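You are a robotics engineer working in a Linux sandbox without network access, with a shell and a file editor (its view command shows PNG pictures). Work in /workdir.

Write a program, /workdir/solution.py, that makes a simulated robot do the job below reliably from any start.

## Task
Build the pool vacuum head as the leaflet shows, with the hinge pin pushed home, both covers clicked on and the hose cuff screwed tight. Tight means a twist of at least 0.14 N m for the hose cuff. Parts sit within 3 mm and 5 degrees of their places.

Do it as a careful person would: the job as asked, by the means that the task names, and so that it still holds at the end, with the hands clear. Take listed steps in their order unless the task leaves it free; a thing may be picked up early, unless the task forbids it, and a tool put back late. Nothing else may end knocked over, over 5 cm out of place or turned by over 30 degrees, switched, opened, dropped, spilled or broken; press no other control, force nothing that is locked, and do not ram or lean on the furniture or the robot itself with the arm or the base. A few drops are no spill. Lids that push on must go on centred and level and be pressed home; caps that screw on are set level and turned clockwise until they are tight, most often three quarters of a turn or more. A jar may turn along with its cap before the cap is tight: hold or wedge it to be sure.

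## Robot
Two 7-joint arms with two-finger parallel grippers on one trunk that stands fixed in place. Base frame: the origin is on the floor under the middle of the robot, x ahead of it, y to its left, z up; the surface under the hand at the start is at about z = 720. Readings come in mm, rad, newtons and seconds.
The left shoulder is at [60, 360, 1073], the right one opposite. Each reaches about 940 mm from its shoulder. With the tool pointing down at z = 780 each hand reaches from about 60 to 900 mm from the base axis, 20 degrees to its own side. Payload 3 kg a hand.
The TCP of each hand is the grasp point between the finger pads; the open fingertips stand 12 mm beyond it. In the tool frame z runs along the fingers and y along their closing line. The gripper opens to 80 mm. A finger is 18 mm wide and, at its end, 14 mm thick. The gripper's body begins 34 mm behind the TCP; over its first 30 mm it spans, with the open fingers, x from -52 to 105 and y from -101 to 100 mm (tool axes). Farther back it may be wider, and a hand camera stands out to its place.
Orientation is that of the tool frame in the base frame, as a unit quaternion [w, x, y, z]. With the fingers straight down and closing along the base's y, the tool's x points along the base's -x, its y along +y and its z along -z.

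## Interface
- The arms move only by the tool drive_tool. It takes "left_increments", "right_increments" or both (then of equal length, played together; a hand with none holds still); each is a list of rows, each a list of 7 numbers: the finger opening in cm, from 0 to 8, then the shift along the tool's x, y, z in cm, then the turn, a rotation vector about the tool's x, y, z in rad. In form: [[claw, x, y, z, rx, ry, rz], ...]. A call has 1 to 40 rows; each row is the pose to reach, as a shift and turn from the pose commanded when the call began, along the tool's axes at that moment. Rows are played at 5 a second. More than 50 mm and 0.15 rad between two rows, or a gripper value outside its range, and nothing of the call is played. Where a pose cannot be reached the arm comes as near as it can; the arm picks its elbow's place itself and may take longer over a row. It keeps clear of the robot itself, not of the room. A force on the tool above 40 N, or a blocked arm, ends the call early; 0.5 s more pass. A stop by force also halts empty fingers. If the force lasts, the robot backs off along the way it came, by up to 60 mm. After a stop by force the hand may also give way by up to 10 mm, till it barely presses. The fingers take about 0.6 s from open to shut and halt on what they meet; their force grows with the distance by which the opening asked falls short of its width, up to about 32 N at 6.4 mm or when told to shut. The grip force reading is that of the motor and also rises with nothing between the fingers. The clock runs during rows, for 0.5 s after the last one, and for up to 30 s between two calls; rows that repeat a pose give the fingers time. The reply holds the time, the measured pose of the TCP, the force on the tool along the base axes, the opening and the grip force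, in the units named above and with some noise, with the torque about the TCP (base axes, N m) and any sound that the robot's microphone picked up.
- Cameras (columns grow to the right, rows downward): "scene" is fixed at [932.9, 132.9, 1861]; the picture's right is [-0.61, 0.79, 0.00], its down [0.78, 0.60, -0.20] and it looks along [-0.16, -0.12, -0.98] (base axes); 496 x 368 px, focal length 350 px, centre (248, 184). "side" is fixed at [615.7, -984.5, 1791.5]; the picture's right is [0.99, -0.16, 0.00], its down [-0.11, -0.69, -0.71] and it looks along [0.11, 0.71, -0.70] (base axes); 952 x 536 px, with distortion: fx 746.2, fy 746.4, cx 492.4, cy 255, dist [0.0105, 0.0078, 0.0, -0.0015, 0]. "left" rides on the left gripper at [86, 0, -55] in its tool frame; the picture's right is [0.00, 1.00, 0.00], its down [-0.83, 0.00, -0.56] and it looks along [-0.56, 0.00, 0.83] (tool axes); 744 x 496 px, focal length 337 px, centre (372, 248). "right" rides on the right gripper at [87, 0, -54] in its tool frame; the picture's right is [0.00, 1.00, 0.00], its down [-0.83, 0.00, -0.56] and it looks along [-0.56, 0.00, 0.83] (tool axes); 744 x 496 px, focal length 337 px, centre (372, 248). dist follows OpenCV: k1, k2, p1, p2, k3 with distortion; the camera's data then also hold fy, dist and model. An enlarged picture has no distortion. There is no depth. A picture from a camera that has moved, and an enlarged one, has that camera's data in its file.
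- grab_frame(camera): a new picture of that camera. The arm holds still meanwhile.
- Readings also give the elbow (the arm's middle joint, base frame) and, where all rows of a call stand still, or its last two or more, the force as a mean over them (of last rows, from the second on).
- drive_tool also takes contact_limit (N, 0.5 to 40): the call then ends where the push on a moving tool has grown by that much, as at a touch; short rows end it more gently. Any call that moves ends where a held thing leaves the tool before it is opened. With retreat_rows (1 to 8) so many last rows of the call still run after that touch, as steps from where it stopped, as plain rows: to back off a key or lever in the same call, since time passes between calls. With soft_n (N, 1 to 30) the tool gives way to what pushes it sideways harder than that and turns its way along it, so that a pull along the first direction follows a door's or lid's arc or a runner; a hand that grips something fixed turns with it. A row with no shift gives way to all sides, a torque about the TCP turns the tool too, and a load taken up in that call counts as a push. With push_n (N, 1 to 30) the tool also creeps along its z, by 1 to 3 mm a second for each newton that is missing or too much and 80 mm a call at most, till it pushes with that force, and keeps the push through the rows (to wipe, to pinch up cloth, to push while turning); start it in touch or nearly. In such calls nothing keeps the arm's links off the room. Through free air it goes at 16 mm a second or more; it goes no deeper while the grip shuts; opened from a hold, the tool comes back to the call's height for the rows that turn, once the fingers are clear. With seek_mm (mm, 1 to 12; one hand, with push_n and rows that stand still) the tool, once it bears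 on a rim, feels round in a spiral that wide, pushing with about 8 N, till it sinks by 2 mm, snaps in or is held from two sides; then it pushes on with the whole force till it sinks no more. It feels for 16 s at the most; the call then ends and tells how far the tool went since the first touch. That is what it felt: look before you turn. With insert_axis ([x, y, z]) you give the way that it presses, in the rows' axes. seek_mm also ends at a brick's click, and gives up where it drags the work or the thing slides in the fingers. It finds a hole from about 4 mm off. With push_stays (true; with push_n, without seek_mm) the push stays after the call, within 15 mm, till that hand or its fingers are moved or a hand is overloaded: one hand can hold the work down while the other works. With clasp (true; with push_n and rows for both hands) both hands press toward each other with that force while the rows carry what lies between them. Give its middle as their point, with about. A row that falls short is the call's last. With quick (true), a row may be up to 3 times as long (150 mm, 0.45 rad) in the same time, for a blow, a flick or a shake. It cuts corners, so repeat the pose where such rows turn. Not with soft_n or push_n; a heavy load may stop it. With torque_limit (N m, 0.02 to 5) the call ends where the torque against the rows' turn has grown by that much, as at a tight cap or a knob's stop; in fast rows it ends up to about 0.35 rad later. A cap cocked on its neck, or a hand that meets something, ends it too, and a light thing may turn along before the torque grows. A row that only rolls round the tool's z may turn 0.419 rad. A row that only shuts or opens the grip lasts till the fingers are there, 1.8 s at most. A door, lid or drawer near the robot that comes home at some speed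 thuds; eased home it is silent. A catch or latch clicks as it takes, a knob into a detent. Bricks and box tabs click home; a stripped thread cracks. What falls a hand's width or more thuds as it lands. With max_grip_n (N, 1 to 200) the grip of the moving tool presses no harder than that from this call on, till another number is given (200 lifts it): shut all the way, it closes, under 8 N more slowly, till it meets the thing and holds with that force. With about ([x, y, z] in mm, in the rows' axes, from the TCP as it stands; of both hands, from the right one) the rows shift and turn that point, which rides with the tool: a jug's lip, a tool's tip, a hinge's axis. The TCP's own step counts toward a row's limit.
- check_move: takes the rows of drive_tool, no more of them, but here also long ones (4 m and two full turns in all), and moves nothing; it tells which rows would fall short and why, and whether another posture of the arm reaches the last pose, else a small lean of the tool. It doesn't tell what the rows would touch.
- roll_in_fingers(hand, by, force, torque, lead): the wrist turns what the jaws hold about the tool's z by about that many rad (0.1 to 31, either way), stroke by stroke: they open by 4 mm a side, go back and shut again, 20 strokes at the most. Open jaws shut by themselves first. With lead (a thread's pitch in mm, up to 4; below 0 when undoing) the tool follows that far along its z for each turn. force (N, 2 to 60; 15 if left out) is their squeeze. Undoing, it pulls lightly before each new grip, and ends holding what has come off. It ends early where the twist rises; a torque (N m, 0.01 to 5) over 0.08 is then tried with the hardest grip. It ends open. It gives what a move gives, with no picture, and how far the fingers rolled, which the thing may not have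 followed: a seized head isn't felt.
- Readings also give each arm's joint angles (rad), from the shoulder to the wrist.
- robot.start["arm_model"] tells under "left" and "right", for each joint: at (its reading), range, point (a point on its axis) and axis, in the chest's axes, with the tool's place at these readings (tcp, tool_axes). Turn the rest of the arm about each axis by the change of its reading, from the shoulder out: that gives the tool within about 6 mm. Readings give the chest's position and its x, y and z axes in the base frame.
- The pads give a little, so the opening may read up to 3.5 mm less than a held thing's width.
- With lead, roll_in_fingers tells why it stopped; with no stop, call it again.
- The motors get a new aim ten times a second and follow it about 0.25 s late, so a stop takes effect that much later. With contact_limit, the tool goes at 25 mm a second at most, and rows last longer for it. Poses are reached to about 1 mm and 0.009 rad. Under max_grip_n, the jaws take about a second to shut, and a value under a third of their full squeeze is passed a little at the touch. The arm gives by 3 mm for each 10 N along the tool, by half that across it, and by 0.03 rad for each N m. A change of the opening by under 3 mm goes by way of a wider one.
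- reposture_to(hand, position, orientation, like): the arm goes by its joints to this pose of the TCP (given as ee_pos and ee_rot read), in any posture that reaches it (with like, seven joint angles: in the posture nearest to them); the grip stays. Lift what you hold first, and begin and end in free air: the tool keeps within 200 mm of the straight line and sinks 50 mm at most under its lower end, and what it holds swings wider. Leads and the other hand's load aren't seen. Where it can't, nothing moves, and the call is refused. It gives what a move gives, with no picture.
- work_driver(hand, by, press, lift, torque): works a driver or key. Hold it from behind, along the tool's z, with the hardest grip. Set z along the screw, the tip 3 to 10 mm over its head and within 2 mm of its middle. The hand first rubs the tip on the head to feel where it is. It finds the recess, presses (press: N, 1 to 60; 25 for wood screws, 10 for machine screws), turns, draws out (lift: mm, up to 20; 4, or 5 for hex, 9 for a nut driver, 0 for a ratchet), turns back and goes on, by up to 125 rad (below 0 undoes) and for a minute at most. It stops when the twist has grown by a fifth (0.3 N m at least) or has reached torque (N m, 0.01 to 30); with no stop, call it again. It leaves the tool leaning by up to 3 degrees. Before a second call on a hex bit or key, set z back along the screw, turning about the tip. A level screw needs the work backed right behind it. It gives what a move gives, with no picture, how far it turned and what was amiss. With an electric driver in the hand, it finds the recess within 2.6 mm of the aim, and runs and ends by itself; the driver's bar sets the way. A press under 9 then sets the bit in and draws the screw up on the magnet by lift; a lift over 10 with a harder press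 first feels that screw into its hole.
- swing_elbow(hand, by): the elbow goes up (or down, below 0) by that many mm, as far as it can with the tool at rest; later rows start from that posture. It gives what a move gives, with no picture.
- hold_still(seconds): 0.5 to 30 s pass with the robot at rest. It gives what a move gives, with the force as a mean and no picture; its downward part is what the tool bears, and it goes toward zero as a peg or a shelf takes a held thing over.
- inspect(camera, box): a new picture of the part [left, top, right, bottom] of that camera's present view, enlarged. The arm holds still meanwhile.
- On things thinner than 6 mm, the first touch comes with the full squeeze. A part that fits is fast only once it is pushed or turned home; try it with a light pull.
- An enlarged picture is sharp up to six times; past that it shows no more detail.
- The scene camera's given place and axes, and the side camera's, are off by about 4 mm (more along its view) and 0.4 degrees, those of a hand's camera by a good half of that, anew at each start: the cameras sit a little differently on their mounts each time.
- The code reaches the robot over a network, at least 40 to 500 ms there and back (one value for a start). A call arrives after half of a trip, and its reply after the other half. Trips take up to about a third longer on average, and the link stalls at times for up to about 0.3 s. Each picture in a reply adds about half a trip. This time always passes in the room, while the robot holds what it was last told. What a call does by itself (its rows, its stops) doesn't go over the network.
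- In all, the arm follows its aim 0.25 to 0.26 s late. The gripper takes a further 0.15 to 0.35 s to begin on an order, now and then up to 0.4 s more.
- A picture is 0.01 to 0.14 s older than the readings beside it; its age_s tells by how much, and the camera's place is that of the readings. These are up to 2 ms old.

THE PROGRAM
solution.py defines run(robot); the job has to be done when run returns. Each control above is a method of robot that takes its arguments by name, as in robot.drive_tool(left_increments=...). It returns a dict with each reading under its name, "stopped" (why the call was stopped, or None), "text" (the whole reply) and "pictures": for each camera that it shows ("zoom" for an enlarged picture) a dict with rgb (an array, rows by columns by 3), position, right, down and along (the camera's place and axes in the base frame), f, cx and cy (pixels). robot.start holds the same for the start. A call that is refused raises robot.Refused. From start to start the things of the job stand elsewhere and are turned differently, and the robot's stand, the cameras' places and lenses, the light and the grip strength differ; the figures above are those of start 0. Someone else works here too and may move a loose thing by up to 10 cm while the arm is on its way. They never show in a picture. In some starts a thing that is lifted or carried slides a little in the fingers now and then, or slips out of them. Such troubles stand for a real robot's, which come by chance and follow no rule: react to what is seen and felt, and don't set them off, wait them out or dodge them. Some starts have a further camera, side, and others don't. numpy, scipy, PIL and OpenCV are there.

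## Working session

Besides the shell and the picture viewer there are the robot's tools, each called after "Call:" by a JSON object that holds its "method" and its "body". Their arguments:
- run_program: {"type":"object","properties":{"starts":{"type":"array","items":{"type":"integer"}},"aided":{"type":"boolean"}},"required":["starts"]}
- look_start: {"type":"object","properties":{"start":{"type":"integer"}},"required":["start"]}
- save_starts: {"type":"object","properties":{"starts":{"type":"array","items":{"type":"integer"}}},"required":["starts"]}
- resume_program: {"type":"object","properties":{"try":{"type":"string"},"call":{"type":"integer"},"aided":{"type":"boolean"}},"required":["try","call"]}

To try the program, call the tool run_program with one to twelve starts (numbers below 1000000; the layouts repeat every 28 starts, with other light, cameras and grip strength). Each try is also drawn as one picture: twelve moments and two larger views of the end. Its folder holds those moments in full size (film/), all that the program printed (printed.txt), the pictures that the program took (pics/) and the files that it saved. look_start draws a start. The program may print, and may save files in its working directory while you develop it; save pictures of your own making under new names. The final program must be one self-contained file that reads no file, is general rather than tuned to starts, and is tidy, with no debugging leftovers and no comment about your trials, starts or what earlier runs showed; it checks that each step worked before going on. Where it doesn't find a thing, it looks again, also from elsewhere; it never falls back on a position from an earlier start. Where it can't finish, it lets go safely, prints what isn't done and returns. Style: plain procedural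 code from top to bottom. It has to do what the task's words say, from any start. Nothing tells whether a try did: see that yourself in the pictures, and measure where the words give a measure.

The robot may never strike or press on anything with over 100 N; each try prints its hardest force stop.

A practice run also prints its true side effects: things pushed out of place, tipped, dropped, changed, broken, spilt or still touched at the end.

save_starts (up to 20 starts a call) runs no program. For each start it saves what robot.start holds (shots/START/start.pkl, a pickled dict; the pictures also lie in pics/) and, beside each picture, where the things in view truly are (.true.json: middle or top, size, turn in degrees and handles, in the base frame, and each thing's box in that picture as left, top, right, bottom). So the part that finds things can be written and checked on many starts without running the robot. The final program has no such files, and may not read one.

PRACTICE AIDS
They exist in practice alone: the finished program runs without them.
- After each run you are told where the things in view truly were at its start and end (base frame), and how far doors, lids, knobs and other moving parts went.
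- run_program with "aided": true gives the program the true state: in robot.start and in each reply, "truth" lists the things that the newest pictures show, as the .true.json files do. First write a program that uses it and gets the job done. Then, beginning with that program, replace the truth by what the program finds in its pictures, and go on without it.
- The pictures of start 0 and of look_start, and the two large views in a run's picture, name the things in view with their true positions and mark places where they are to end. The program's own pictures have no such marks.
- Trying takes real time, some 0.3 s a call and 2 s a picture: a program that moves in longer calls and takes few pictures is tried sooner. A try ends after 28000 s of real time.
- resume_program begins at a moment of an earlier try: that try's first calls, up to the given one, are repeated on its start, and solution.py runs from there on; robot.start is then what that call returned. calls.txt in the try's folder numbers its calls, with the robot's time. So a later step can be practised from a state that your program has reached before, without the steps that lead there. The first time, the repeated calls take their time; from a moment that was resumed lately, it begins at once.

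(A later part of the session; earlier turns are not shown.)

```bash
cd /workdir && cat src/a_shapes.py src/b_see.py
```

```text
"""Builds the pool vacuum head as its leaflet shows.

Lengths are in mm and angles in degrees. A pose is a 4 x 4 matrix, in the base frame unless said otherwise.
Parts are found by their colour and outline, and measured by fitting their edges to the hand cameras' pictures.
"""
from bisect import insort
from functools import lru_cache
from itertools import product

import cv2
import numpy as np
from scipy.ndimage import gaussian_filter1d
from scipy.spatial import ConvexHull, KDTree
from scipy.spatial.transform import Rotation

X, Y, Z = np.eye(3)
LEVEL = np.eye(3)
DOWN = np.diag([-1.0, 1.0, -1.0])
SIDE = {'left': 1, 'right': -1}


# ---------------------------------------------------------------- Frames

def turn(axis, degrees=1):
    return Rotation.from_rotvec(np.asarray(axis, float) * np.radians(degrees)).as_matrix()


def frame(position=(0, 0, 0), rotation=LEVEL):
    pose = np.eye(4)
    pose[:3, :3], pose[:3, 3] = rotation, position
    return pose


def spin(axis, degrees):
    return frame(rotation=turn(axis, degrees))


def raised(pose, height):
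    return frame(height * Z) @ pose


def carry(pose, points):
    return np.asarray(points, float) @ pose[:3, :3].T + pose[:3, 3]


def inverse(pose):
    return frame(-pose[:3, :3].T @ pose[:3, 3], pose[:3, :3].T)


def unit(vectors):
    return vectors / (np.linalg.norm(vectors, axis=-1, keepdims=True) + 1e-12)


def offset(start, end):
    """The shift and the rotation vector that lead from one pose to another, along the axes of the first."""
    step = inverse(start) @ end
    return np.r_[step[:3, 3], Rotation.from_matrix(step[:3, :3]).as_rotvec(degrees=True)]


def nudged(pose, step):
    return pose @ frame(step[:3], turn(step[3:]))


def apart(start, end):
    """The distance and the angle between two poses."""
    return np.linalg.norm(offset(start, end).reshape(2, 3), axis=1)


# ---------------------------------------------------------------- Shapes: convex pieces, and points along their edges

def new_shape(spacing):
    return {'spacing': spacing, 'points': [], 'tangents': [], 'cones': [], 'hulls': []}


def add_line(shape, a, b):
    count = max(1, round(np.linalg.norm(b - a) / shape['spacing']))
    shape['points'] += list(a + np.outer((np.arange(count) + 0.5) / count, b - a))
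    shape['tangents'] += [unit(b - a)] * count


def add_loop(shape, corners):
    for a, b in zip(corners, np.roll(corners, 1, 0)):
        add_line(shape, a, b)


def spokes(axis, count):
    first = unit(np.cross(axis, Z if abs(axis[2]) < 0.9 else X))
    angles = np.arange(count) * 2 * np.pi / count
    return np.outer(np.cos(angles), first) + np.outer(np.sin(angles), np.cross(axis, first))


def add_ring(shape, centre, axis, radius):
    out = spokes(axis, max(8, round(2 * np.pi * radius / shape['spacing'])))
    shape['points'] += list(np.asarray(centre) + radius * out)
    shape['tangents'] += list(np.cross(axis, out))


def add_prism(shape, corners, lift, edges=True):
    corners = np.asarray(corners, float)
    shape['hulls'].append(np.vstack([corners, corners + lift]))
    if edges:
        add_loop(shape, corners)
        add_loop(shape, corners + lift)
        for corner in corners:
            add_line(shape, corner, corner + lift)


def rectangle(x0, x1, y0, y1, z):
    return np.array([[x0, y0, z], [x1, y0, z], [x1, y1, z], [x0, y1, z]], float)


def add_box(shape, x0, x1, y0, y1, z0, z1, edges=True):
    add_prism(shape, rectangle(x0, x1, y0, y1, z0), (z1 - z0) * Z, edges)


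def add_lathe(shape, origin, axis, profile):
    """A round piece; the profile lists (distance along the axis, radius)."""
    for along, radius in profile:
        add_ring(shape, origin + along * axis, axis, radius)
    for (t0, r0), (t1, r1) in zip(profile, profile[1:]):
        if t1 > t0:
            a, b, out = origin + t0 * axis, origin + t1 * axis, spokes(axis, 16)
            shape['cones'].append((a, b, r0, r1))
            shape['hulls'].append(np.vstack([a + r0 * out, b + r1 * out]))


def add_sheet(shape, half_x, half_y, corner, z0, z1, windows):
    """A flat piece with round corners and a grid of windows (x0, x1, y0, y1)."""
    quarter = [(half_x - corner + corner * np.cos(a), half_y - corner + corner * np.sin(a))
               for a in np.linspace(0, np.pi / 2, 5)]
    half = quarter + [(-x, y) for x, y in quarter[::-1]]
    rim = half + [(-x, -y) for x, y in half]
    for z in (z0, z1):
        add_loop(shape, np.array([(x, y, z) for x, y in rim]))
        for window in windows:
            add_loop(shape, rectangle(*window, z))
    xs = [-half_x, *sorted({x for window in windows for x in window[:2]}), half_x]
    ys = [-half_y, *sorted({y for window in windows for y in window[2:]}), half_y]
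    for y0, y1 in zip(ys[::2], ys[1::2]):
        corners = [(x, y) for x, y in rim if y0 - 0.01 < y < y1 + 0.01]
        corners += [(x, y) for x in (-half_x, half_x) for y in (y0, y1) if abs(y) < half_y]
        add_prism(shape, [(x, y, z0) for x, y in corners], (z1 - z0) * Z, False)
    for (y0, y1), (x0, x1) in product(zip(ys[1::2], ys[2::2]), zip(xs[::2], xs[1::2])):
        add_box(shape, x0, x1, y0, y1, z0, z1, False)


def finish(shape):
    """Adds the pieces' bounding planes, their corners and a skin of points on their faces."""
    chance = np.random.default_rng(0)
    hulls = [ConvexHull(corners) for corners in shape['hulls']]
    triangles = np.vstack([hull.points[hull.simplices] for hull in hulls])
    areas = np.linalg.norm(np.cross(triangles[:, 1] - triangles[:, 0], triangles[:, 2] - triangles[:, 0]), axis=1) / 2
    chosen = triangles[chance.choice(len(areas), int(areas.sum() / (2 * shape['spacing']) ** 2), p=areas / areas.sum())]
    shape['skin'] = np.einsum('nk,nkj->nj', chance.dirichlet((1, 1, 1), len(chosen)), chosen)
    shape['planes'] = [np.unique(hull.equations.round(4), axis=0) for hull in hulls]
    shape['points'], shape['tangents'] = np.array(shape['points']), np.array(shape['tangents'])
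    shape['corners'] = np.vstack(shape['hulls'])
    shape['middle'] = (shape['corners'].min(0) + shape['corners'].max(0)) / 2
    shape['radius'] = np.linalg.norm(shape['corners'] - shape['middle'], axis=1).max()
    return shape


def plate_shape():
    """The origin is on the table under the middle; x runs from the port to the handle's rest."""
    shape, top = new_shape(3), 14.1
    slots = list(product((-55, 55), (-100, 100)))
    add_sheet(shape, 90, 150, 14, 9.3, top, [(x - 23.6, x + 23.6, y - 11.3, y + 11.3) for x, y in slots])
    prong = [(4.6, top), (17.75, top), (12, 31.9), (6.25, 31.9), (4.6, 28.8)]
    for (x, y), side in product(slots, (-1, 1)):
        add_box(shape, x - 4.6, x + 4.6, y + side * 11.3, y + side * 18, top, 18.5)
        for end in (-1, 1):
            add_prism(shape, [(x + end * along, y + side * 11.3, z) for along, z in prong], side * 6.7 * Y)
    for y in (-131, -69, 69, 131):
        for side in (-1, 1):
            add_box(shape, -31.7, 31.7, y + side * 11, y + side * 13.65, top, 19.9, False)
            add_box(shape, side * 29, side * 31.7, y - 13.65, y + 13.65, top, 19.9, False)
        for z, (half_x, half_y) in product((top, 19.9), ((29, 11), (31.7, 13.65))):
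            add_loop(shape, rectangle(-half_x, half_x, y - half_y, y + half_y, z))
    for peg in ((-60, -67, 0), (60, -133, 0), (60, 67, 0), (-60, 133, 0)):
        add_lathe(shape, peg, Z, [(top, 6.45), (32.1, 6.45), (32.1, 3.95), (41, 3.95), (44.9, 2.2)])
    add_lathe(shape, (-52, 0, 0), Z, [(top, 21), (29.7, 21), (29.7, 17.76), (41.2, 17.76), (41.2, 14.5)])
    add_lathe(shape, (0, 0, 46.2), Y, [(-18.5, 4.5), (-18.5, 12), (-11, 12)])
    add_lathe(shape, (0, 0, 46.2), Y, [(11, 12), (21.7, 12)])
    for side in (-1, 1):
        add_box(shape, -11.8, 11.8, side * 11, side * 18.5, top, 44, False)
        add_box(shape, 78.4, 87.7, side * 14.7, side * 19.3, top, 43.9)
    add_box(shape, -14.3, 11.7, -11, 11, top, 34.9)
    add_box(shape, -14.3, -12, -11, 11, 34.9, 41, False)
    add_box(shape, 78.4, 87.7, -14.7, 14.7, top, 32.3)
    return finish(shape)


def handle_shape():
    """The origin is the middle of the eye; x runs along the tube and y through the eye."""
    shape = new_shape(2)
    add_lathe(shape, (0, 0, 0), Y, [(-10, 6.2), (-10, 11), (10, 11), (10, 6.2)])
    add_box(shape, 7, 34, -10, 10, -6.5, 6.5)
    add_lathe(shape, (0, 0, 0), X, [(28, 9), (40, 13.5), (103, 13.5), (128, 13.5)])
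    return finish(shape)


def pin_shape():
    """The origin is where the head meets the shaft, which runs along y."""
    shape = new_shape(1.5)
    add_lathe(shape, (0, 0, 0), Y, [(-24, 9.2), (-22.3, 10.4), (0, 10.4), (0, 3.9), (32, 3.9), (35, 2.3)])
    return finish(shape)


def wheel_shape():
    shape = new_shape(2)
    half = [(8, 22), (10, 20), (10, 16), (10, 4), (19, 4)]
    add_lathe(shape, (0, 0, 0), Y, [(-along, radius) for along, radius in half[::-1]] + half)
    return finish(shape)


def weight_shape():
    shape = new_shape(2)
    add_box(shape, -27.8, 27.8, -9.8, 9.8, -7.8, 7.8)
    return finish(shape)


def cover_shape():
    """The origin is the middle of the underside."""
    shape = new_shape(3)
    add_sheet(shape, 86, 46, 9.5, 0, 4, [(x - 22.5, x + 22.5, -11.6, 11.6) for x in (-55, 55)])
    for end in (-1, 1):
        add_ring(shape, (end * 60, -end * 33, 4), Z, 4.7)
    add_box(shape, -21.5, 21.5, -7, 7, 4, 21)
    return finish(shape)


def cuff_shape():
    """The origin is the middle of the nut's mouth."""
    shape = new_shape(2)
    add_lathe(shape, (0, 0, 0), Z, [(0, 23), (17.5, 23), (17.5, 19), (45, 19.3), (56, 19), (56, 15.45)])
    return finish(shape)


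@lru_cache
def hand_shape(gap):
    """The gripper in its tool frame: fingers, body, the box on its back, camera and wrist."""
    shape = new_shape(20)
    for side in (-1, 1):
        add_box(shape, -9, 9, side * gap / 2, side * (gap / 2 + 14), -10, 12)
        root = [(6, -8), (14, -4), (28, -27), (28, -40), (12, -40)]
        add_prism(shape, [(-10.5, side * (gap / 2 + out), z) for out, z in root], 21 * X)
    add_box(shape, -24, 24, -101, 101, -105, -35)
    add_box(shape, -53, -24, -19, 19, -105, -48)
    add_prism(shape, [(24, -15, -90), (96, -15, -45), (107, -15, -67), (24, -15, -110)], 30 * Y)
    add_box(shape, -50, 50, -90, 90, -240, -105)
    return finish(shape)


SHAPES = {'plate': plate_shape(), 'handle': handle_shape(), 'pin': pin_shape(), 'wheel': wheel_shape(),
          'weight': weight_shape(), 'cover': cover_shape(), 'cuff': cuff_shape()}


# ---------------------------------------------------------------- What the leaflet and the parts' shapes tell

def grips(point, width, depths, pitches, stances=(LEVEL,), cost=0.0):
    """Ways to hold a part: (cost, tool pose in the part's frame, width between the pads)."""
    return [(cost + k / 2, frame(point, stance @ turn(Y, -pitch) @ DOWN) @ frame((0, 0, -depth)), width)
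            for k, depth in enumerate(depths) for pitch in pitches for stance in stances]


def twins(*turns):
    """The turns that leave a part looking the same, from (axis, number of steps round it)."""
    found = np.eye(4)[None]
    for axis, count in turns:
        found = np.array([spin(axis, 360 * k / count) @ twin for k in range(count) for twin in found])
    return found


# The seats on the plate, in the leaflet's order.
SEATS = {'handle': [(0, 0, 46.2)],
         'pin': [(0, -19, 46.2)],
         'wheel': [(55, 100, 22.6), (55, -100, 22.6), (-55, 100, 22.6), (-55, -100, 22.6)],
         'weight': [(0, -131, 22), (0, -69, 22), (0, 69, 22), (0, 131, 22)],
         'cover': [(0, -100, 32.1), (0, 100, 32.1)],
         'cuff': [(-52, 0, 37.2)]}
# From its seat: where a part starts its way in, and where it is let go.
ENTRY = {'handle': 26 * Z, 'pin': -40 * Y, 'wheel': 33 * Z, 'weight': 9 * Z, 'cover': 16 * Z, 'cuff': 8 * Z}
RELEASE = {'handle': 0 * Z, 'pin': 0 * Y, 'wheel': 5.5 * Z, 'weight': 2.5 * Z, 'cover': 0 * Z, 'cuff': 0 * Z}
# Going in: how far past that place the hand aims, the force that stops it, and how far short the seat holds the part.
PRESS = {'handle': (1, 4, 2), 'pin': (1, 5, 22), 'wheel': (0, 4, 3), 'weight': (0, 4, 1.8), 'cover': (5, 10, 7),
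         'cuff': (2, 4, 1.8)}
THREAD = 7   # how far the cuff sinks as it is screwed on
PRESSED = ('pin', 'cover')
TWINS = {'plate': twins(), 'handle': twins((X, 2)), 'pin': twins((Y, 90)), 'wheel': twins((Y, 45), (Z, 2)),
         'weight': twins((X, 2), (Z, 2)), 'cover': twins((Z, 2)), 'cuff': twins((Z, 24))}
AXES = {'pin': Y, 'wheel': Y, 'cuff': Z}
GRIPS = {'plate': grips((0, 1.6, 46.2), 40.4, (3,), range(-40, 41, 10), [LEVEL, turn(Z, 180)]),
         'pinned plate': grips((0, -10.6, 46.2), 64.8, (3, 7), range(-40, 41, 10), [LEVEL, turn(Z, 180)]),
         'handle': [grip for flip, cost in ((0, 0), (180, 3)) for roll in range(-90, 90, 6)
                    for grip in grips((57, 0, 0), 27, (4.5, 7), range(-20, 21, 10), [turn(X, roll) @ turn(Z, flip)], cost)],
         'pin': grips((0, -12, 0), 20.6, (5, 7, 9), range(-80, 81, 10), [turn(Z, 90)])
         + grips((0, -12, 0), 20.6, (5, 7, 9), range(-80, 81, 10), [turn(Z, -90)], cost=4),
         'wheel': grips((0, 0, 0), 20, (19,), (0,))
         + grips((0, 0, 0), 44, (0, 7), range(-80, 81, 10), [turn(Z, 90)], cost=30),
         'weight': grips((0, 0, 0), 20, (11,), range(-40, 41, 5))
         + grips((0, 0, 0), 56, (11, 5), range(-90, 90, 5), [turn(Z, 90)], cost=3),
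         'cover': grips((0, 0, 20.5), 14, (0,), range(-25, 26, 5)),
         'cuff': grips((0, 0, 43), 38, (0,), range(-60, 61, 10))
         + grips((0, 0, 30), 38, (0,), [*range(-130, -30, 10), *range(40, 131, 10)], cost=5)}
# Further ways to hold a part, good only for setting it aside.
SPARE_GRIPS = {'handle': [grip for along in (57, 100) for flip in (0, 180) for roll in range(-90, 90, 10) for grip in
                          grips((along, 0, 0), 27, (4.5, 8), range(-40, 41, 20), [turn(X, roll) @ turn(Z, flip)], 2)],
               'pin': [grip for along in (14, 28) for side in (90, -90)
                       for grip in grips((0, along, 0), 8, (5, 9), range(-90, 91, 15), [turn(Z, side)], cost=5)],
               'wheel': grips((0, 0, 0), 20, (19, 24), (0,)),
               'weight': [grip for along in (-18, 0, 18) for width, roll in ((20, 0), (16, 90))
                          for grip in grips((along, 0, 0), width, (11, 14), range(-90, 90, 10), [turn(X, roll)])],
               'cover': grips((-12, 0, 20.5), 14, (0,), range(-50, 51, 5), [LEVEL, turn(Z, 180)]),
               'cuff': grips((0, 0, 9), 46, (0, 6), range(-180, 180, 15))}
# The turn on the table after which a part looks the same.
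PERIODS = {'plate': 360, 'handle': 360, 'pin': 360, 'wheel': 180, 'weight': 180, 'cover': 180, 'cuff': 1}


# ---------------------------------------------------------------- Seeing

CONTRAST = np.array([[0.3, 0.5, 0.2], [0.8, 0, -0.8], [-0.5, 1, -0.5]], np.float32)
TONE = np.array([[1, 0, -1], [-0.5, 1, -0.5], [1 / 3, 1 / 3, 1 / 3]], np.float32)   # warm, green, bright
WORK_AREA = rectangle(545, 1010, -520, 560, 0)
< truncated lines 324-377 >
..., :2].T + picture['camera'][:3, 2]
    eye = picture['camera'][:3, 3]
    return eye + rays * (height - eye[2]) / np.minimum(rays[..., 2:], -1e-3)


def outline(picture, shape, pose, pieces=None):
    image = np.zeros(picture['size'][::-1], np.uint8)
    for corners in shape['hulls'][:pieces]:
        pixels = (project(picture, carry(pose, corners)) * 8).round().astype(np.int32)
        cv2.fillConvexPoly(image, cv2.convexHull(pixels), 1, shift=3)
    return image


def hidden(shape, pose, eye, points, margin, pieces=None):
    """Which points a shape, grown by the margin, hides from the eye."""
    back = inverse(pose)
    eye = carry(back, eye)
    rays = carry(back, points) - eye
    near = np.linalg.norm(np.cross(unit(rays), shape['middle'] - eye), axis=1) < shape['radius'] + 2
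    covered = np.zeros(len(points), bool)
    for planes in shape['planes'][:pieces] if near.any() else ():
        rate = planes[:, :3] @ rays[near].T
        cut = (margin - planes[:, :3] @ eye - planes[:, 3])[:, None] / np.where(rate == 0, 1e-12, rate)
        enter, leave = np.where(rate < 0, cut, 0).max(0), np.where(rate >= 0, cut, 1).min(0)
        covered[near] |= np.maximum(enter, 0) < np.minimum(leave, 1)
    return covered


def in_sight(picture, points, others):
    """Which points lie in the picture with neither the gripper nor another thing before them."""
    pixels, eye = project(picture, points), picture['camera'][:3, 3]
    keep = ((pixels > 4) & (pixels < picture['size'] - 5)).all(1)
    keep[keep] = ~hidden(picture['gripper'], picture['tool'], eye, points[keep], 1.0, 4)
    for kind, pose in others:
        keep[keep] = ~hidden(SHAPES[kind], pose, eye, points[keep], 0.5)
    return keep


def visible_edges(picture, kind, pose, others):
    """Points and tangents, in the part's frame, of the creases and outlines that the picture should show."""
    shape, eye = SHAPES[kind], carry(inverse(pose), picture['camera'][:3, 3])
    edges = {'spacing': shape['spacing'], 'points': [], 'tangents': []}
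    for a, b, r0, r1 in shape['cones']:
        axis = unit(b - a)
        along = (eye - a) @ axis
        across = eye - a - along * axis
        cosine = (r0 + (r1 - r0) * along / np.linalg.norm(b - a)) / (np.linalg.norm(across) + 1e-9)
        for sign in (-1, 1) if abs(cosine) < 0.98 else ():
            out = cosine * unit(across) + sign * np.sqrt(1 - cosine ** 2) * np.cross(axis, unit(across))
            add_line(edges, a + r0 * out, b + r1 * out)
    points, tangents = (np.vstack([shape[key], *edges[key]]) for key in ('points', 'tangents'))
    keep = abs(np.sum(unit(points - eye) * tangents, 1)) < 0.95
    keep[keep] = in_sight(picture, carry(pose, points[keep]), others)
    keep[keep] = ~hidden(shape, np.eye(4), eye, points[keep], -0.12)
    return points[keep], tangents[keep]


def edge_motion(picture, pose, centre, points, tangents):
    """The edge points' pixels and normals, and how far each moves along its normal as the part or the camera moves.

    The part moves along and about the axes of the centre frame; the camera along and about its own.
    """
    places, camera = carry(pose, points), picture['camera']
    pixels = project(picture, places)
    normals = unit(project(picture, carry(pose, points + 0.1 * tangents)) - pixels)[:, ::-1] * (1, -1)
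    pull = np.stack([np.sum((project(picture, places + 0.01 * axis) - pixels) * normals, 1) * 100 for axis in LEVEL], 1)
    rates = [np.c_[pull @ about[:3, :3], np.radians(np.cross(places - about[:3, 3], pull)) @ about[:3, :3]]
             for about in (centre, camera)]
    return pixels, normals, rates[0], -rates[1]


def edge_strength(picture, kind, pixels, normals, offsets):
    """The contrast at these offsets along each normal, where the part's colour is close by."""
    pitch = offsets[1] - offsets[0]
    spots = (pixels[:, None] + offsets[:, None] * normals[:, None]).astype(np.float32)
    along = (normals[:, None, ::-1] * (1, -1)).astype(np.float32)
    profile = sum(cv2.remap(picture['colour'], spots + slide * along, None, cv2.INTER_LINEAR,
                            borderMode=cv2.BORDER_REPLICATE) for slide in range(-2, 3)) / 5
    rise = gaussian_filter1d(profile, 0.6 / pitch + 0.2, axis=1, order=1, mode='nearest') / pitch
    allowed = cv2.dilate(picture['maybe'][kind].astype(np.uint8), np.ones((5, 5)))
    return np.linalg.norm(rise, axis=2) / (profile[..., 0] + 30) * cv2.remap(allowed, spots, None, cv2.INTER_NEAREST)


def crests(strength):
    """How clear an edge each local maximum of the contrast is, from 0 to 1."""
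    top = (strength >= np.roll(strength, 1, 1)) & (strength > np.roll(strength, -1, 1))
    top[:, [0, -1]] = False
    return top * np.clip((strength - 0.01) / (strength + 0.03), 0, 1)


def nearest_edges(picture, kind, pixels, normals, reach):
    """For each model point: how far off along its normal the likeliest edge is, and how clear that is."""
    offsets = np.arange(-reach - 2, reach + 2.1, 0.5)
    strength = edge_strength(picture, kind, pixels, normals, offsets)
    clear = crests(strength)
    best = (clear * np.exp(-(offsets / reach) ** 2)).argmax(1).clip(1, len(offsets) - 2)
    rows = np.arange(len(best))
    left, top, right = (strength[rows, best + k] for k in (-1, 0, 1))
    fine = np.clip((right - left) / np.maximum(2 * top - left - right, 1e-9), -1, 1) / 4
    return offsets[best] + fine, clear[rows, best]


def centre_frame(kind, pose, axes):
    return frame(carry(pose, SHAPES[kind]['middle']), axes)


def untwisted(kind, pose, like):
    """A round part's pose, turned about its own axis so that it is nearest to another."""
    if kind not in AXES:
        return pose
    old, new = like[:3, :3] @ AXES[kind], pose[:3, :3] @ AXES[kind]
    angle = np.degrees(np.arctan2(np.linalg.norm(np.cross(old, new)), old @ new))
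    return frame(pose[:3, 3], turn(unit(np.cross(old, new)), angle) @ like[:3, :3])


def slide_to_edges(pictures, kind, pose, spread, others, axes):
    """Tries many poses within the spread, from coarse to fine, and keeps the one with the most edges under it."""
    chance = np.random.default_rng(0)
    for scale in (1, 0.4, 0.15):
        steps = np.vstack([np.zeros(6), chance.normal(size=(2000, 6))])
        merit = -0.004 * scale * np.sum(steps ** 2, 1)
        steps = steps * spread * scale
        centre = centre_frame(kind, pose, axes)
        for picture in pictures:
            points, tangents = visible_edges(picture, kind, pose, others)
            if len(points) > 10:
                some = chance.permutation(len(points))[:400]
                pixels, normals, rates, _ = edge_motion(picture, pose, centre, points[some], tangents[some])
                moves = steps @ rates.T
                reach = int(np.clip(3 * moves.std(), 4, 60))
                clear = crests(edge_strength(picture, kind, pixels, normals, np.arange(-reach, reach + 1.0)))
                blur = max(0.8, reach / 16)
                clear = np.minimum(gaussian_filter1d(clear, blur, axis=1) * 2.5 * blur, 1)
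                merit += clear[np.arange(len(some)), (moves.round().astype(int) + reach).clip(0, 2 * reach)].mean(1)
        pose = nudged(centre, steps[merit.argmax()]) @ inverse(centre) @ pose
    return pose


def fit_edges(pictures, kind, pose, spread, others, axes=LEVEL, mount_spread=(1e-4,) * 6):
    """Fits a part's pose, and if asked the camera's mount, to the pictures' edges. Also gives the share that match.

    The spread tells how far off the pose may be, along and about the given axes.
    """
    first = pose
    pose = slide_to_edges(pictures, kind, pose, np.array(spread), others, axes)
    stiffness = 1 / np.r_[spread, mount_spread] ** 2
    for reach in (4, 3, 2, 2):
        centre = centre_frame(kind, pose, axes)
        moved = np.r_[offset(centre_frame(kind, first, axes), pose @ inverse(first) @ centre_frame(kind, first, axes)),
                      np.zeros(6)]
        rows = [np.zeros((0, 14))]
        for picture in pictures:
            points, tangents = visible_edges(picture, kind, pose, others)
            if len(points):
                pixels, normals, *rates = edge_motion(picture, pose, centre, points, tangents)
                grain = max(1, BEVEL * picture['f'] / np.linalg.norm(centre[:3, 3] - picture['camera'][:3, 3]))
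                gaps, clear = nearest_edges(picture, kind, pixels, normals, round(reach * grain))
                rows.append(np.c_[np.column_stack([*rates, gaps]) / grain, clear])
        rows = np.vstack(rows)
        if len(rows) < 20:
            return first, 0.0
        rates, gaps, clear, step = rows[:, :12], rows[:, 12], rows[:, 13], np.zeros(12)
        for _ in range(6):
            trust = 0.3 * clear / (1 + (4 * (gaps - rates @ step) / reach) ** 2)
            step = np.linalg.solve((rates.T * trust) @ rates + np.diag(stiffness),
                                   (rates.T * trust) @ gaps - stiffness * moved)
        pose = nudged(centre, step[:6]) @ inverse(centre) @ pose
        for picture in pictures:
            picture['camera'] = nudged(picture['camera'], step[6:])
    return untwisted(kind, pose, first), np.mean((abs(gaps - rates @ step) < 1.0) & (clear > 0.15))


def colour_share(picture, kind, pose, others):
    """The share of the part's visible surface that may have its colour in the picture."""
    points = carry(pose, SHAPES[kind]['skin'][:300])
    pixels = project(picture, points[in_sight(picture, points, others)]).round().astype(int)
    return picture['maybe'][kind][pixels[:, 1], pixels[:, 0]].mean() if len(pixels) > 10 else 0.0


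def resting(kind, rotation, spot, floor):
    """The part's pose when it lies on a floor, turned like this, with its middle over the spot."""
    shape = SHAPES[kind]
    lowest = 0 if kind == 'plate' else (shape['corners'] @ rotation[2]).min()
    return frame([*(spot[:2] - rotation[:2] @ shape['middle']), floor - lowest], rotation)


def guess_poses(picture, kind, mask, floor):
    """Slides the outline of the part, lying level, over the patches of a mask. Gives (match, pose) where it fits."""
    shape, guesses = SHAPES[kind], []
    lying = [resting(kind, turn(Z, yaw), np.zeros(2), floor) for yaw in range(0, PERIODS[kind], 10)]
    middles = [carry(pose, shape['middle']) for pose in lying]
    mask = cv2.morphologyEx(mask.astype(np.uint8), cv2.MORPH_OPEN, np.ones((3, 3)))
    _, labels, boxes, seeds = cv2.connectedComponentsWithStats(cv2.dilate(mask, np.ones((5, 5))))
    for label, ((x, y, wide, high, area), seed) in list(enumerate(zip(boxes, seeds)))[1:]:
        matches, pad = [], picture['size'].max()
        patch = np.pad((mask * (labels == label)).astype(np.float32), pad)
        for pose, middle in zip(lying, middles):
            drawn = outline(picture, shape, frame(on_level(picture, seed, middle[2]) - middle) @ pose)
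            if not 0 < 0.4 * drawn.sum() < area:
                break
            rim = max(2, round(np.sqrt(drawn.sum()) / 8))
            grown = cv2.dilate(drawn, np.ones((2 * rim + 1,) * 2))
            left, top, w, h = cv2.boundingRect(grown)
            inside, around = (image[top:top + h, left:left + w].astype(np.float32) for image in (drawn, grown - drawn))
            left, top = pad + x + left - round(seed[0]), pad + y + top - round(seed[1])
            matches.append(cv2.matchTemplate(patch[top:top + high + h - 1, left:left + wide + w - 1],
                                             inside / inside.sum() - around / max(around.sum(), 1), cv2.TM_CCORR))
        matches = np.array(matches)
        for _ in range(6 if len(matches) else 0):
            k, row, column = np.unravel_index(matches.argmax(), matches.shape)
            if matches[k, row, column] < 0.45:
                break
            spot = on_level(picture, np.array([x + column, y + row]), middles[k][2])
            guesses.append((matches[k, row, column], frame(spot - middles[k]) @ lying[k]))
            size = int(0.6 * shape['radius'] * picture['f'] / np.linalg.norm(spot - picture['camera'][:3, 3]))
            alike = [apart(lying[k], pose)[1] < 50 for pose in lying[:len(matches)]]
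            matches[alike, max(0, row - size):row + size, max(0, column - size):column + size] = 0
    return guesses


def support(pictures, votes, points):
    """How well each set of points agrees with the pictures' votes, from -1 to 1."""
    total = 0
    for picture, vote in zip(pictures, votes):
        column, row = np.moveaxis(project(picture, points).round().astype(int).clip(0, picture['size'] - 1), -1, 0)
        total = total + vote[row, column].mean(-1)
    return total / len(pictures)


def likely_spots(pictures, votes, table, spacing):
    """The points over the table at which the pictures' votes meet, the likeliest first."""
    grid = np.mgrid[WORK_AREA[0, 0]:WORK_AREA[2, 0]:6, WORK_AREA[0, 1]:WORK_AREA[2, 1]:6, table + 8:table + 70:8]
    grid = grid.reshape(3, -1).T
    grid, spots = grid[headroom(grid, table) > 0], []
    scores = support(pictures, [cv2.GaussianBlur(vote, (0, 0), 4) for vote in votes], grid[:, None])
    scores -= (grid[:, 2] - table) / 500
    while len(spots) < 5 and scores.max() > 0.05:
        spots.append(grid[scores.argmax()])
        scores[np.linalg.norm(grid - spots[-1], axis=1) < spacing] = -1
    return spots


def twin_angles(kind, rotations, like):
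    """The angle from each rotation to the nearest one in which the part looks as it does in another."""
    traces = np.einsum('...ij,kij->...k', rotations, like @ TWINS[kind][:, :3, :3])
    return np.degrees(np.arccos(np.clip((traces.max(-1) - 1) / 2, -1, 1)))


def tumbled_poses(pictures, votes, kind, spot, table):
    """Lets many random poses near a spot climb toward the pictures' votes. Gives the best that differ."""
    shape, chance, count = SHAPES[kind], np.random.default_rng(0), 300
    points = shape['skin'][:80] - shape['middle']
    middles, rotations = spot + chance.normal(size=(count, 3)) * 10, Rotation.random(count, chance).as_matrix()
    merits = np.full(count, -9.0)
    for size in np.geomspace(1, 0.08, 120):
        new_middles = middles + chance.normal(size=(count, 3)) * size * shape['radius'] / 4
        new_rotations = turn(chance.normal(size=(count, 3)), size * 20) @ rotations
        placed = points @ new_rotations.transpose(0, 2, 1) + new_middles[:, None]
        lowest = new_middles[:, 2] + (new_rotations[:, 2] @ (shape['corners'] - shape['middle']).T).min(1)
        merit = support(pictures, votes, placed) - np.maximum(table - lowest, 0) / 20
        better = merit > merits
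        middles[better], rotations[better], merits[better] = new_middles[better], new_rotations[better], merit[better]
    poses, best = [], merits.max()
    while len(poses) < 8 and merits.max() > max(0.1, best - 0.25):
        k = merits.argmax()
        poses.append(frame(middles[k] - rotations[k] @ shape['middle'], rotations[k]))
        merits[twin_angles(kind, rotations, rotations[k]) < 20] = -9
    return poses
```

Call:
{"method": "run_program", "body": {"starts": [2,3,5,7], "aided": true}}

```text
start 2: the program ran to its end; ended at 1755 s after 853 calls; force stops 0; side effects: none; picture: runs/025_start2/film.png
truly, at the start (base frame, mm): vacuum head plate middle [793.0, 43.0, 749.0], turned -85.0 degrees; pole handle middle [672.0, -161.0, 733.0], turned -78.0 degrees; hinge pin middle [610.0, -302.0, 730.0], turned -105.0 degrees; vacuum head wheel middle [810.0, -215.0, 748.0], turned -77.0 degrees; ballast weight middle [617.0, 452.0, 728.0], turned -100.0 degrees; vacuum head wheel middle [823.0, -274.0, 748.0], turned -77.0 degrees; ballast weight middle [634.0, 361.0, 728.0], turned -102.0 degrees; vacuum head wheel middle [835.0, -333.0, 748.0], turned -77.0 degrees; ballast weight middle [630.0, 308.0, 728.0], turned -75.0 degrees; vacuum head wheel middle [850.0, -391.0, 748.0], turned -77.0 degrees; ballast weight middle [607.0, 234.0, 728.0], turned -70.0 degrees; wheel cover middle [806.0, 425.0, 730.0], turned -99.0 degrees; wheel cover middle [815.0, 284.0, 730.0], turned -95.0 degrees; hose cuff middle [698.0, -254.0, 748.0], turned -67.0 degrees
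truly, at the end (base frame, mm): vacuum head plate middle [655.0, -14.0, 749.0], turned -91.0 degrees; pole handle middle [714.0, -15.0, 766.0], turned -91.0 degrees; hinge pin middle [655.0, -27.0, 766.0], turned -92.0 degrees; vacuum head wheel middle [708.0, -115.0, 743.0], turned -92.0 degrees; ballast weight middle [652.0, -144.0, 742.0], turned -91.0 degrees; vacuum head wheel middle [602.0, 88.0, 743.0], turned -92.0 degrees; ballast weight middle [657.0, 118.0, 742.0], turned -91.0 degrees; vacuum head wheel middle [712.0, 86.0, 743.0], turned -91.0 degrees; ballast weight middle [656.0, 56.0, 742.0], turned -92.0 degrees; vacuum head wheel middle [597.0, -112.0, 743.0], turned -91.0 degrees; ballast weight middle [654.0, -83.0, 742.0], turned -91.0 degrees; wheel cover middle [653.0, -114.0, 763.0], turned -91.0 degrees; wheel cover middle [657.0, 86.0, 763.0], turned -91.0 degrees; hose cuff middle [603.0, -13.0, 778.0], turned -143.0 degrees; slotted lateral middle [761.0, -552.0, 734.0], turned -87.0 degrees; slotted lateral middle [751.0, -618.0, 734.0], turned -92.0 degrees
pictures 279 calls 853 real 1682 failed fits 30 {'drops': 0, 'surveys': 12, 'inspects': 14, 'installs': 28, 'aside': 3, 'pushes': 21}

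start 3: the program ran to its end; ended at 2677 s after 1376 calls; force stops 0; side effects: none; picture: runs/025_start3/film.png
truly, at the start (base frame, mm): vacuum head plate middle [741.0, 26.0, 749.0], turned -89.0 degrees; pole handle middle [648.0, -188.0, 733.0], turned -66.0 degrees; hinge pin middle [604.0, -304.0, 730.0], turned -64.0 degrees; vacuum head wheel middle [847.0, -189.0, 748.0], turned -96.0 degrees; ballast weight middle [619.0, 473.0, 728.0], turned -109.0 degrees; vacuum head wheel middle [841.0, -248.0, 748.0], turned -96.0 degrees; ballast weight middle [646.0, 359.0, 728.0], turned -96.0 degrees; vacuum head wheel middle [833.0, -308.0, 748.0], turned -96.0 degrees; ballast weight middle [670.0, 306.0, 728.0], turned -82.0 degrees; vacuum head wheel middle [830.0, -368.0, 748.0], turned -96.0 degrees; ballast weight middle [682.0, 238.0, 728.0], turned -66.0 degrees; wheel cover middle [892.0, 448.0, 730.0], turned -72.0 degrees; wheel cover middle [823.0, 292.0, 730.0], turned -85.0 degrees; hose cuff middle [719.0, -334.0, 748.0], turned -66.0 degrees
truly, at the end (base frame, mm): vacuum head plate middle [665.0, -19.0, 749.0], turned -90.0 degrees; pole handle middle [724.0, -19.0, 766.0], turned -90.0 degrees; hinge pin middle [665.0, -35.0, 765.0], turned -91.0 degrees; vacuum head wheel middle [721.0, 81.0, 743.0], turned -90.0 degrees; ballast weight middle [667.0, 111.0, 742.0], turned -90.0 degrees; vacuum head wheel middle [720.0, -120.0, 743.0], turned -90.0 degrees; ballast weight middle [666.0, 50.0, 742.0], turned -91.0 degrees; vacuum head wheel middle [611.0, 80.0, 743.0], turned -90.0 degrees; ballast weight middle [665.0, -150.0, 742.0], turned -90.0 degrees; vacuum head wheel middle [610.0, -119.0,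 743.0], turned -90.0 degrees; ballast weight middle [665.0, -88.0, 742.0], turned -90.0 degrees; wheel cover middle [666.0, 81.0, 763.0], turned -91.0 degrees; wheel cover middle [664.0, -119.0, 763.0], turned -90.0 degrees; hose cuff middle [613.0, -18.0, 778.0], turned -149.0 degrees; slotted lateral middle [761.0, -552.0, 734.0], turned -87.0 degrees; slotted lateral middle [751.0, -618.0, 734.0], turned -92.0 degrees
pictures 498 calls 1376 real 2605 failed fits 31 {'drops': 0, 'surveys': 14, 'inspects': 15, 'installs': 28, 'aside': 2, 'pushes': 68}

start 5: the program ran to its end; ended at 948 s after 363 calls; force stops 0; side effects: none; picture: runs/025_start5/film.png
truly, at the start (base frame, mm): vacuum head plate middle [747.0, 54.0, 749.0], turned -84.0 degrees; pole handle middle [705.0, -187.0, 733.0], turned -107.0 degrees; hinge pin middle [605.0, -180.0, 730.0], turned -94.0 degrees; vacuum head wheel middle [827.0, -167.0, 748.0], turned -88.0 degrees; ballast weight middle [616.0, 475.0, 728.0], turned -73.0 degrees; vacuum head wheel middle [830.0, -227.0, 748.0], turned -88.0 degrees; ballast weight middle [632.0, 420.0, 728.0], turned -89.0 degrees; vacuum head wheel middle [830.0, -287.0, 748.0], turned -88.0 degrees; ballast weight middle [651.0, 367.0, 728.0], turned -77.0 degrees; vacuum head wheel middle [834.0, -347.0, 748.0], turned -88.0 degrees; ballast weight middle [634.0, 299.0, 728.0], turned -101.0 degrees; wheel cover middle [822.0, 430.0, 730.0], turned -67.0 degrees; wheel cover middle [802.0, 285.0, 730.0], turned -85.0 degrees; hose cuff middle [727.0, -296.0, 748.0], turned -104.0 degrees; wheel rest middle [830.0, -257.0, 725.0], turned -88.0 degrees; slotted lateral middle [761.0, -552.0, 734.0], turned -87.0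 degrees
truly, at the end (base frame, mm): vacuum head plate middle [657.0, -8.0, 749.0], turned -94.0 degrees; pole handle middle [717.0, -13.0, 766.0], turned -94.0 degrees; hinge pin middle [790.0, -152.0, 730.0], turned -94.0 degrees; vacuum head wheel middle [826.0, -167.0, 748.0], turned -88.0 degrees; ballast weight middle [616.0, 475.0, 728.0], turned -73.0 degrees; vacuum head wheel middle [828.0, -227.0, 748.0], turned -88.0 degrees; ballast weight middle [632.0, 420.0, 728.0], turned -89.0 degrees; vacuum head wheel middle [830.0, -286.0, 748.0], turned -88.0 degrees; ballast weight middle [651.0, 367.0, 728.0], turned -77.0 degrees; vacuum head wheel middle [834.0, -346.0, 748.0], turned -88.0 degrees; ballast weight middle [634.0, 299.0, 728.0], turned -101.0 degrees; wheel cover middle [822.0, 430.0, 730.0], turned -67.0 degrees; wheel cover middle [802.0, 285.0, 730.0], turned -85.0 degrees; hose cuff middle [727.0, -296.0, 748.0], turned -104.0 degrees; slotted lateral middle [761.0, -552.0, 734.0], turned -87.0 degrees; slotted lateral middle [751.0, -618.0, 734.0], turned -92.0 degrees
Not done: the pin does not go into its seat
pictures 134 calls 363 real 1034 failed fits 44 {'drops': 0, 'surveys': 12, 'inspects': 11, 'installs': 13, 'aside': 11, 'pushes': 1}

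start 7: the program ran to its end; ended at 1077 s after 554 calls; force stops 0; side effects: none; picture: runs/025_start7/film.png
truly, at the start (base frame, mm): vacuum head plate middle [789.0, 45.0, 749.0], turned -102.0 degrees; pole handle middle [671.0, -185.0, 733.0], turned -83.0 degrees; hinge pin middle [669.0, -314.0, 730.0], turned -82.0 degrees; vacuum head wheel middle [821.0, -225.0, 748.0], turned -87.0 degrees; ballast weight middle [616.0, 428.0, 728.0], turned -102.0 degrees; vacuum head wheel middle [824.0, -285.0, 748.0], turned -87.0 degrees; ballast weight middle [650.0, 383.0, 728.0], turned -80.0 degrees; vacuum head wheel middle [825.0, -345.0, 748.0], turned -87.0 degrees; ballast weight middle [613.0, 311.0, 728.0], turned -88.0 degrees; vacuum head wheel middle [830.0, -405.0, 748.0], turned -87.0 degrees; ballast weight middle [608.0, 219.0, 728.0], turned -92.0 degrees; wheel cover middle [802.0, 460.0, 730.0], turned -105.0 degrees; wheel cover middle [803.0, 305.0, 730.0], turned -108.0 degrees; hose cuff middle [746.0, -320.0, 748.0], turned -125.0 degrees
truly, at the end (base frame, mm): vacuum head plate middle [668.0, -7.0, 749.0], turned -93.0 degrees; pole handle middle [726.0, -10.0, 766.0], turned -94.0 degrees; hinge pin middle [667.0, -21.0, 766.0], turned -93.0 degrees; vacuum head wheel middle [729.0, 90.0, 743.0], turned -93.0 degrees; ballast weight middle [675.0, 123.0, 742.0], turned -93.0 degrees; vacuum head wheel middle [718.0, -110.0, 743.0], turned -93.0 degrees; ballast weight middle [671.0, 62.0, 742.0], turned -94.0 degrees; vacuum head wheel middle [609.0, -105.0, 743.0], turned -93.0 degrees; ballast weight middle [661.0, -138.0, 742.0], turned -93.0 degrees; vacuum head wheel middle [619.0, 96.0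, 743.0], turned -93.0 degrees; ballast weight middle [664.0, -76.0, 742.0], turned -94.0 degrees; wheel cover middle [663.0, -107.0, 763.0], turned -93.0 degrees; wheel cover middle [674.0, 93.0, 763.0], turned -93.0 degrees; hose cuff middle [616.0, -4.0, 778.0], turned 97.0 degrees; slotted lateral middle [761.0, -552.0, 734.0], turned -87.0 degrees; slotted lateral middle [751.0, -618.0, 734.0], turned -92.0 degrees
pictures 174 calls 554 real 1192 failed fits 16 {'drops': 0, 'surveys': 6, 'inspects': 8, 'installs': 21, 'aside': 1, 'pushes': 15}
```

```bash
cd /workdir && sed -n 1,66p src/b_see.py; cat src/c_move.py
```

```text
# ---------------------------------------------------------------- Seeing

CONTRAST = np.array([[0.3, 0.5, 0.2], [0.8, 0, -0.8], [-0.5, 1, -0.5]], np.float32)
TONE = np.array([[1, 0, -1], [-0.5, 1, -0.5], [1 / 3, 1 / 3, 1 / 3]], np.float32)   # warm, green, bright
WORK_AREA = rectangle(545, 1010, -520, 560, 0)
BEVEL = 0.6   # the parts' edges are rounded, so that even close by they show no more exactly than this


def headroom(points, table):
    """How far points are above the table, and above the leaflet and stock that stand behind the parts."""
    x, y, z = np.moveaxis(points, -1, 0)
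    return z - table - 1.4 * np.maximum(x - np.where(abs(y - 50) < 290, 940, 1000), 0)


def tool_pose(reading, hand):
    return frame(reading[hand + '_ee_pos'], Rotation.from_quat(np.roll(reading[hand + '_ee_rot'], -1)).as_matrix())


def listed_camera(shot):
    return frame(shot['position'], Rotation.from_matrix(np.c_[shot['right'], shot['down'], shot['along']]).as_matrix())


def take_picture(job, hand):
    """A new picture: where it was taken from, and which pixels have which part's colour."""
    shot = job['robot'].grab_frame(camera=hand)['pictures'][hand]
    rgb, tool = shot['rgb'].astype(np.float32), listed_camera(shot) @ inverse(job['listed mount'][hand])
    job['tool'][hand] = tool
    picture = {'hand': hand, 'tool': tool, 'camera': tool @ job['mount'][hand], 'f': shot['f'],
               'centre': np.array([shot['cx'], shot['cy']]) - 0.5, 'size': np.array(rgb.shape[1::-1]),
               'gripper': hand_shape(round(job['reading'][hand + '_finger_gap']) + 3),
               'colour': cv2.GaussianBlur(rgb @ CONTRAST.T, (0, 0), 0.7)}
    tone = np.log(cv2.GaussianBlur(rgb, (0, 0), 0.8) + 4) @ TONE.T
    pixels = np.stack(np.meshgrid(*map(np.arange, picture['size'])), -1)
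    ground = on_level(picture, pixels, job['table'])[..., :2]
    picture['area'] = ((ground > WORK_AREA[0, :2]) & (ground < WORK_AREA[2, :2])).all(-1)
    picture['area'] &= cv2.dilate(outline(picture, picture['gripper'], tool, 4), np.ones((7, 7))) == 0
    if hand not in job['wood']:
        job['wood'][hand] = np.median(tone[picture['area']], axis=0)
    warm, green, bright = np.moveaxis(tone - job['wood'][hand], -1, 0)
    wood = picture['area'] & (abs(warm) < 0.1) & (abs(green) < 0.1)
    bright = bright - (np.median(bright[wood]) if wood.mean() > 0.03 else 0)
    blue, yellow, red = warm < -0.95, (warm > 0.5) & (green > 0.2), (warm > 0.2) & (green < -0.2)
    plain = ~(blue | yellow | red)
    grey = plain & ((warm < -0.15) | (warm < -0.05) & (bright < -0.6))
    picture['sure'] = {'plate': blue, 'cover': yellow, 'pin': red, 'cuff': grey, 'wheel': grey & (bright < 0.5),
                       'weight': grey & (bright < 0.35), 'handle': grey & (bright > -0.4)}
    picture['maybe'] = {**dict.fromkeys(SHAPES, plain), 'plate': blue, 'cover': yellow, 'pin': red}
    return picture


def project(picture, points):
    seen = (points - picture['camera'][:3, 3]) @ picture['camera'][:3, :3]
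    return seen[..., :2] / np.maximum(seen[..., 2:], 1.0) * picture['f'] + picture['centre']


def on_level(picture, pixels, height):
    """Where the rays through these pixels meet a level plane."""
    slopes = (pixels - picture['centre']) / picture['f']
    rays = slopes @ picture['camera'][:3, :2].T + picture['camera'][:3, 2]
    eye = picture['camera'][:3, 3]
    return eye + rays * (height - eye[2]) / np.minimum(rays[..., 2:], -1e-3)


def outline(picture, shape, pose, pieces=None):


# ---------------------------------------------------------------- Moving

ROW_UNITS = np.array([0.1, 0.1, 0.1, *np.radians([1, 1, 1])])
CLEAR_HEIGHT = 75
GIVE = 0.3   # mm by which the arm yields to a newton along the tool


def from_shoulder(job, hand, points):
    return points - job['chest'] - (60, 360 * SIDE[hand], 0)


def wrist_roll(job, hand, poses):
    """The tool's heading, and how far that is from the middle of the wrist's range."""
    way = from_shoulder(job, hand, poses[..., :3, 3])
    heading = np.degrees(np.arctan2(-poses[..., 1, 0] - poses[..., 0, 1], poses[..., 1, 1] - poses[..., 0, 0]))
    middle = np.degrees(np.arctan2(way[..., 1], way[..., 0])) - 45 * SIDE[hand]
    roll = (heading - middle + 180) % 360 - 180
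    return middle + roll, roll


def strain(job, hand, poses):
    """How awkward each tool pose is for the arm; infinite where it is out of reach."""
    way = from_shoulder(job, hand, poses[..., :3, 3] - 207 * poses[..., :3, 2])
    along = np.sum(way * poses[..., :3, 2], -1)
    stretch = np.hypot(along, np.sqrt(np.maximum(np.sum(way ** 2, -1) - along ** 2, 0)) - 88)
    lean = np.degrees(np.arccos(np.clip(-poses[..., 2, 2], -1, 1)))
    roll = abs(wrist_roll(job, hand, poses)[1])
    cost = (lean / 20) ** 2 + (roll / 90) ** 2 + (np.maximum(stretch - 680, 0) / 15) ** 2
    return np.where((stretch > 708) | (lean > 65) | (roll > 150), np.inf, cost)


def glide(job, hand, start, end, step=40):
    """The poses on a straight way from start to end, turning the way round that the wrist can."""
    ends = []
    for pose in (start, end):
        heading = wrist_roll(job, hand, pose)[0]
        lean = Rotation.from_matrix(pose[:3, :3] @ DOWN @ turn(Z, -heading)).as_rotvec(degrees=True)
        ends.append(np.r_[pose[:3, 3], lean, heading])
    change = ends[1] - ends[0]
    count = int(max(np.linalg.norm(change[:3]) / step, (np.linalg.norm(change[3:6]) + abs(change[6])) / 7)) + 1
    return [frame(at[:3], turn(at[3:6]) @ turn(Z, at[6]) @ DOWN) for at in np.linspace(*ends, count + 1)[1:]]


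def rows_for(job, hand, poses):
    rows = [[job['gap'][hand] / 10, *(offset(job['aim'][hand], pose) * ROW_UNITS)] for pose in poses]
    return {hand + '_increments': np.round(rows, 5).tolist()}


def drive(job, hand, poses, **options):
    """Plays the poses, and keeps track of the pose that the arm aims at. Tells whether it got to the end."""
    for first in range(0, len(poses), 24):
        some = glide(job, hand, job['aim'][hand], poses[first], 48) + poses[first + 1:first + 24]
        job['reading'] = job['robot'].drive_tool(**rows_for(job, hand, some), **options)
        job['tool'][hand] = tool_pose(job['reading'], hand)
        missed = offset(some[-1], job['tool'][hand])
        settled = first + 24 >= len(poses)
        stopped = job['reading']['stopped']
        trust = 1 if stopped or 'push_n' in options or np.linalg.norm(missed[:3]) > 2.5 and settled else 0.5
        job['aim'][hand] = nudged(some[-1], trust * missed)
        if 'push_n' in options:
            job['aim'][hand] = raised(job['aim'][hand], -GIVE * job['reading'][hand + '_force'][2])
        if stopped:
            return False
    return True


def move(job, hand, goal, step=40, **options):
    return drive(job, hand, glide(job, hand, job['aim'][hand], goal, step) + [goal] * 2, **options)


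def lifted_clear(job, hand, pose):
    """The pose, raised till the hand and what it holds are above everything on the table."""
    corners = [hand_shape(80)['corners']]
    corners += [carry(thing['place'], SHAPES[thing['kind']]['corners']) for thing in job['things'] if thing['on'] == hand]
    points = carry(pose, np.vstack(corners))
    return raised(pose, max(0, job['table'] + CLEAR_HEIGHT - points[:, 2].min(), 5 - headroom(points, job['table']).min()))


def way_over(job, hand, start, goal):
    """The poses that lead up, over everything on the table, and down to the goal."""
    corners = [start, *(lifted_clear(job, hand, pose) for pose in [start, *glide(job, hand, start, goal, 35)]), goal]
    return [pose for a, b in zip(corners, corners[1:]) if apart(a, b).max() > 0.01
            for pose in glide(job, hand, a, b, 45)] + [goal] * 2


def travel(job, hand, goal):
    return drive(job, hand, way_over(job, hand, job['aim'][hand], goal))


def park(job, hand):
    rest = frame((450, 420 * SIDE[hand], job['table'] + 280), DOWN)
    if apart(job['aim'][hand], rest).max() > 20:
        travel(job, hand, rest)


def make_room(job, hand):
    park(job, 'left' if hand == 'right' else 'right')


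def set_fingers(job, hand, gap):
    """Opens or shuts the fingers, and gives the gap that they come to."""
    job['gap'][hand] = min(gap, 80)
    drive(job, hand, [job['aim'][hand]] * 4)
    return job['reading'][hand + '_finger_gap']


def view_of(job, hand, target, distance, heading=0, pitch=0):
    """The tool pose from which the camera sees the target, a little above the picture's middle."""
    rotation, mount = turn(Z, heading) @ turn(Y, -pitch) @ DOWN, job['mount'][hand]
    return frame(target - rotation @ carry(mount, distance * unit(np.array([0, -0.15, 1]))), rotation)


def look_round(job, target, distance):
    """Close pictures of a spot from up to three sides, by the hand on its side."""
    hand, pictures = 'left' if target[1] > 0 else 'right', []
    make_room(job, hand)
    for heading in (-70, 0, 70):
        views = [lifted_clear(job, hand, view_of(job, hand, target, distance + extra, heading - 30 * SIDE[hand], pitch))
                 for pitch, extra in ((0, 0), (20, 70))]
        views = [view for view in views if strain(job, hand, view) < np.inf]
        if views:
            travel(job, hand, views[0])
            pictures.append(take_picture(job, hand))
    return pictures
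```

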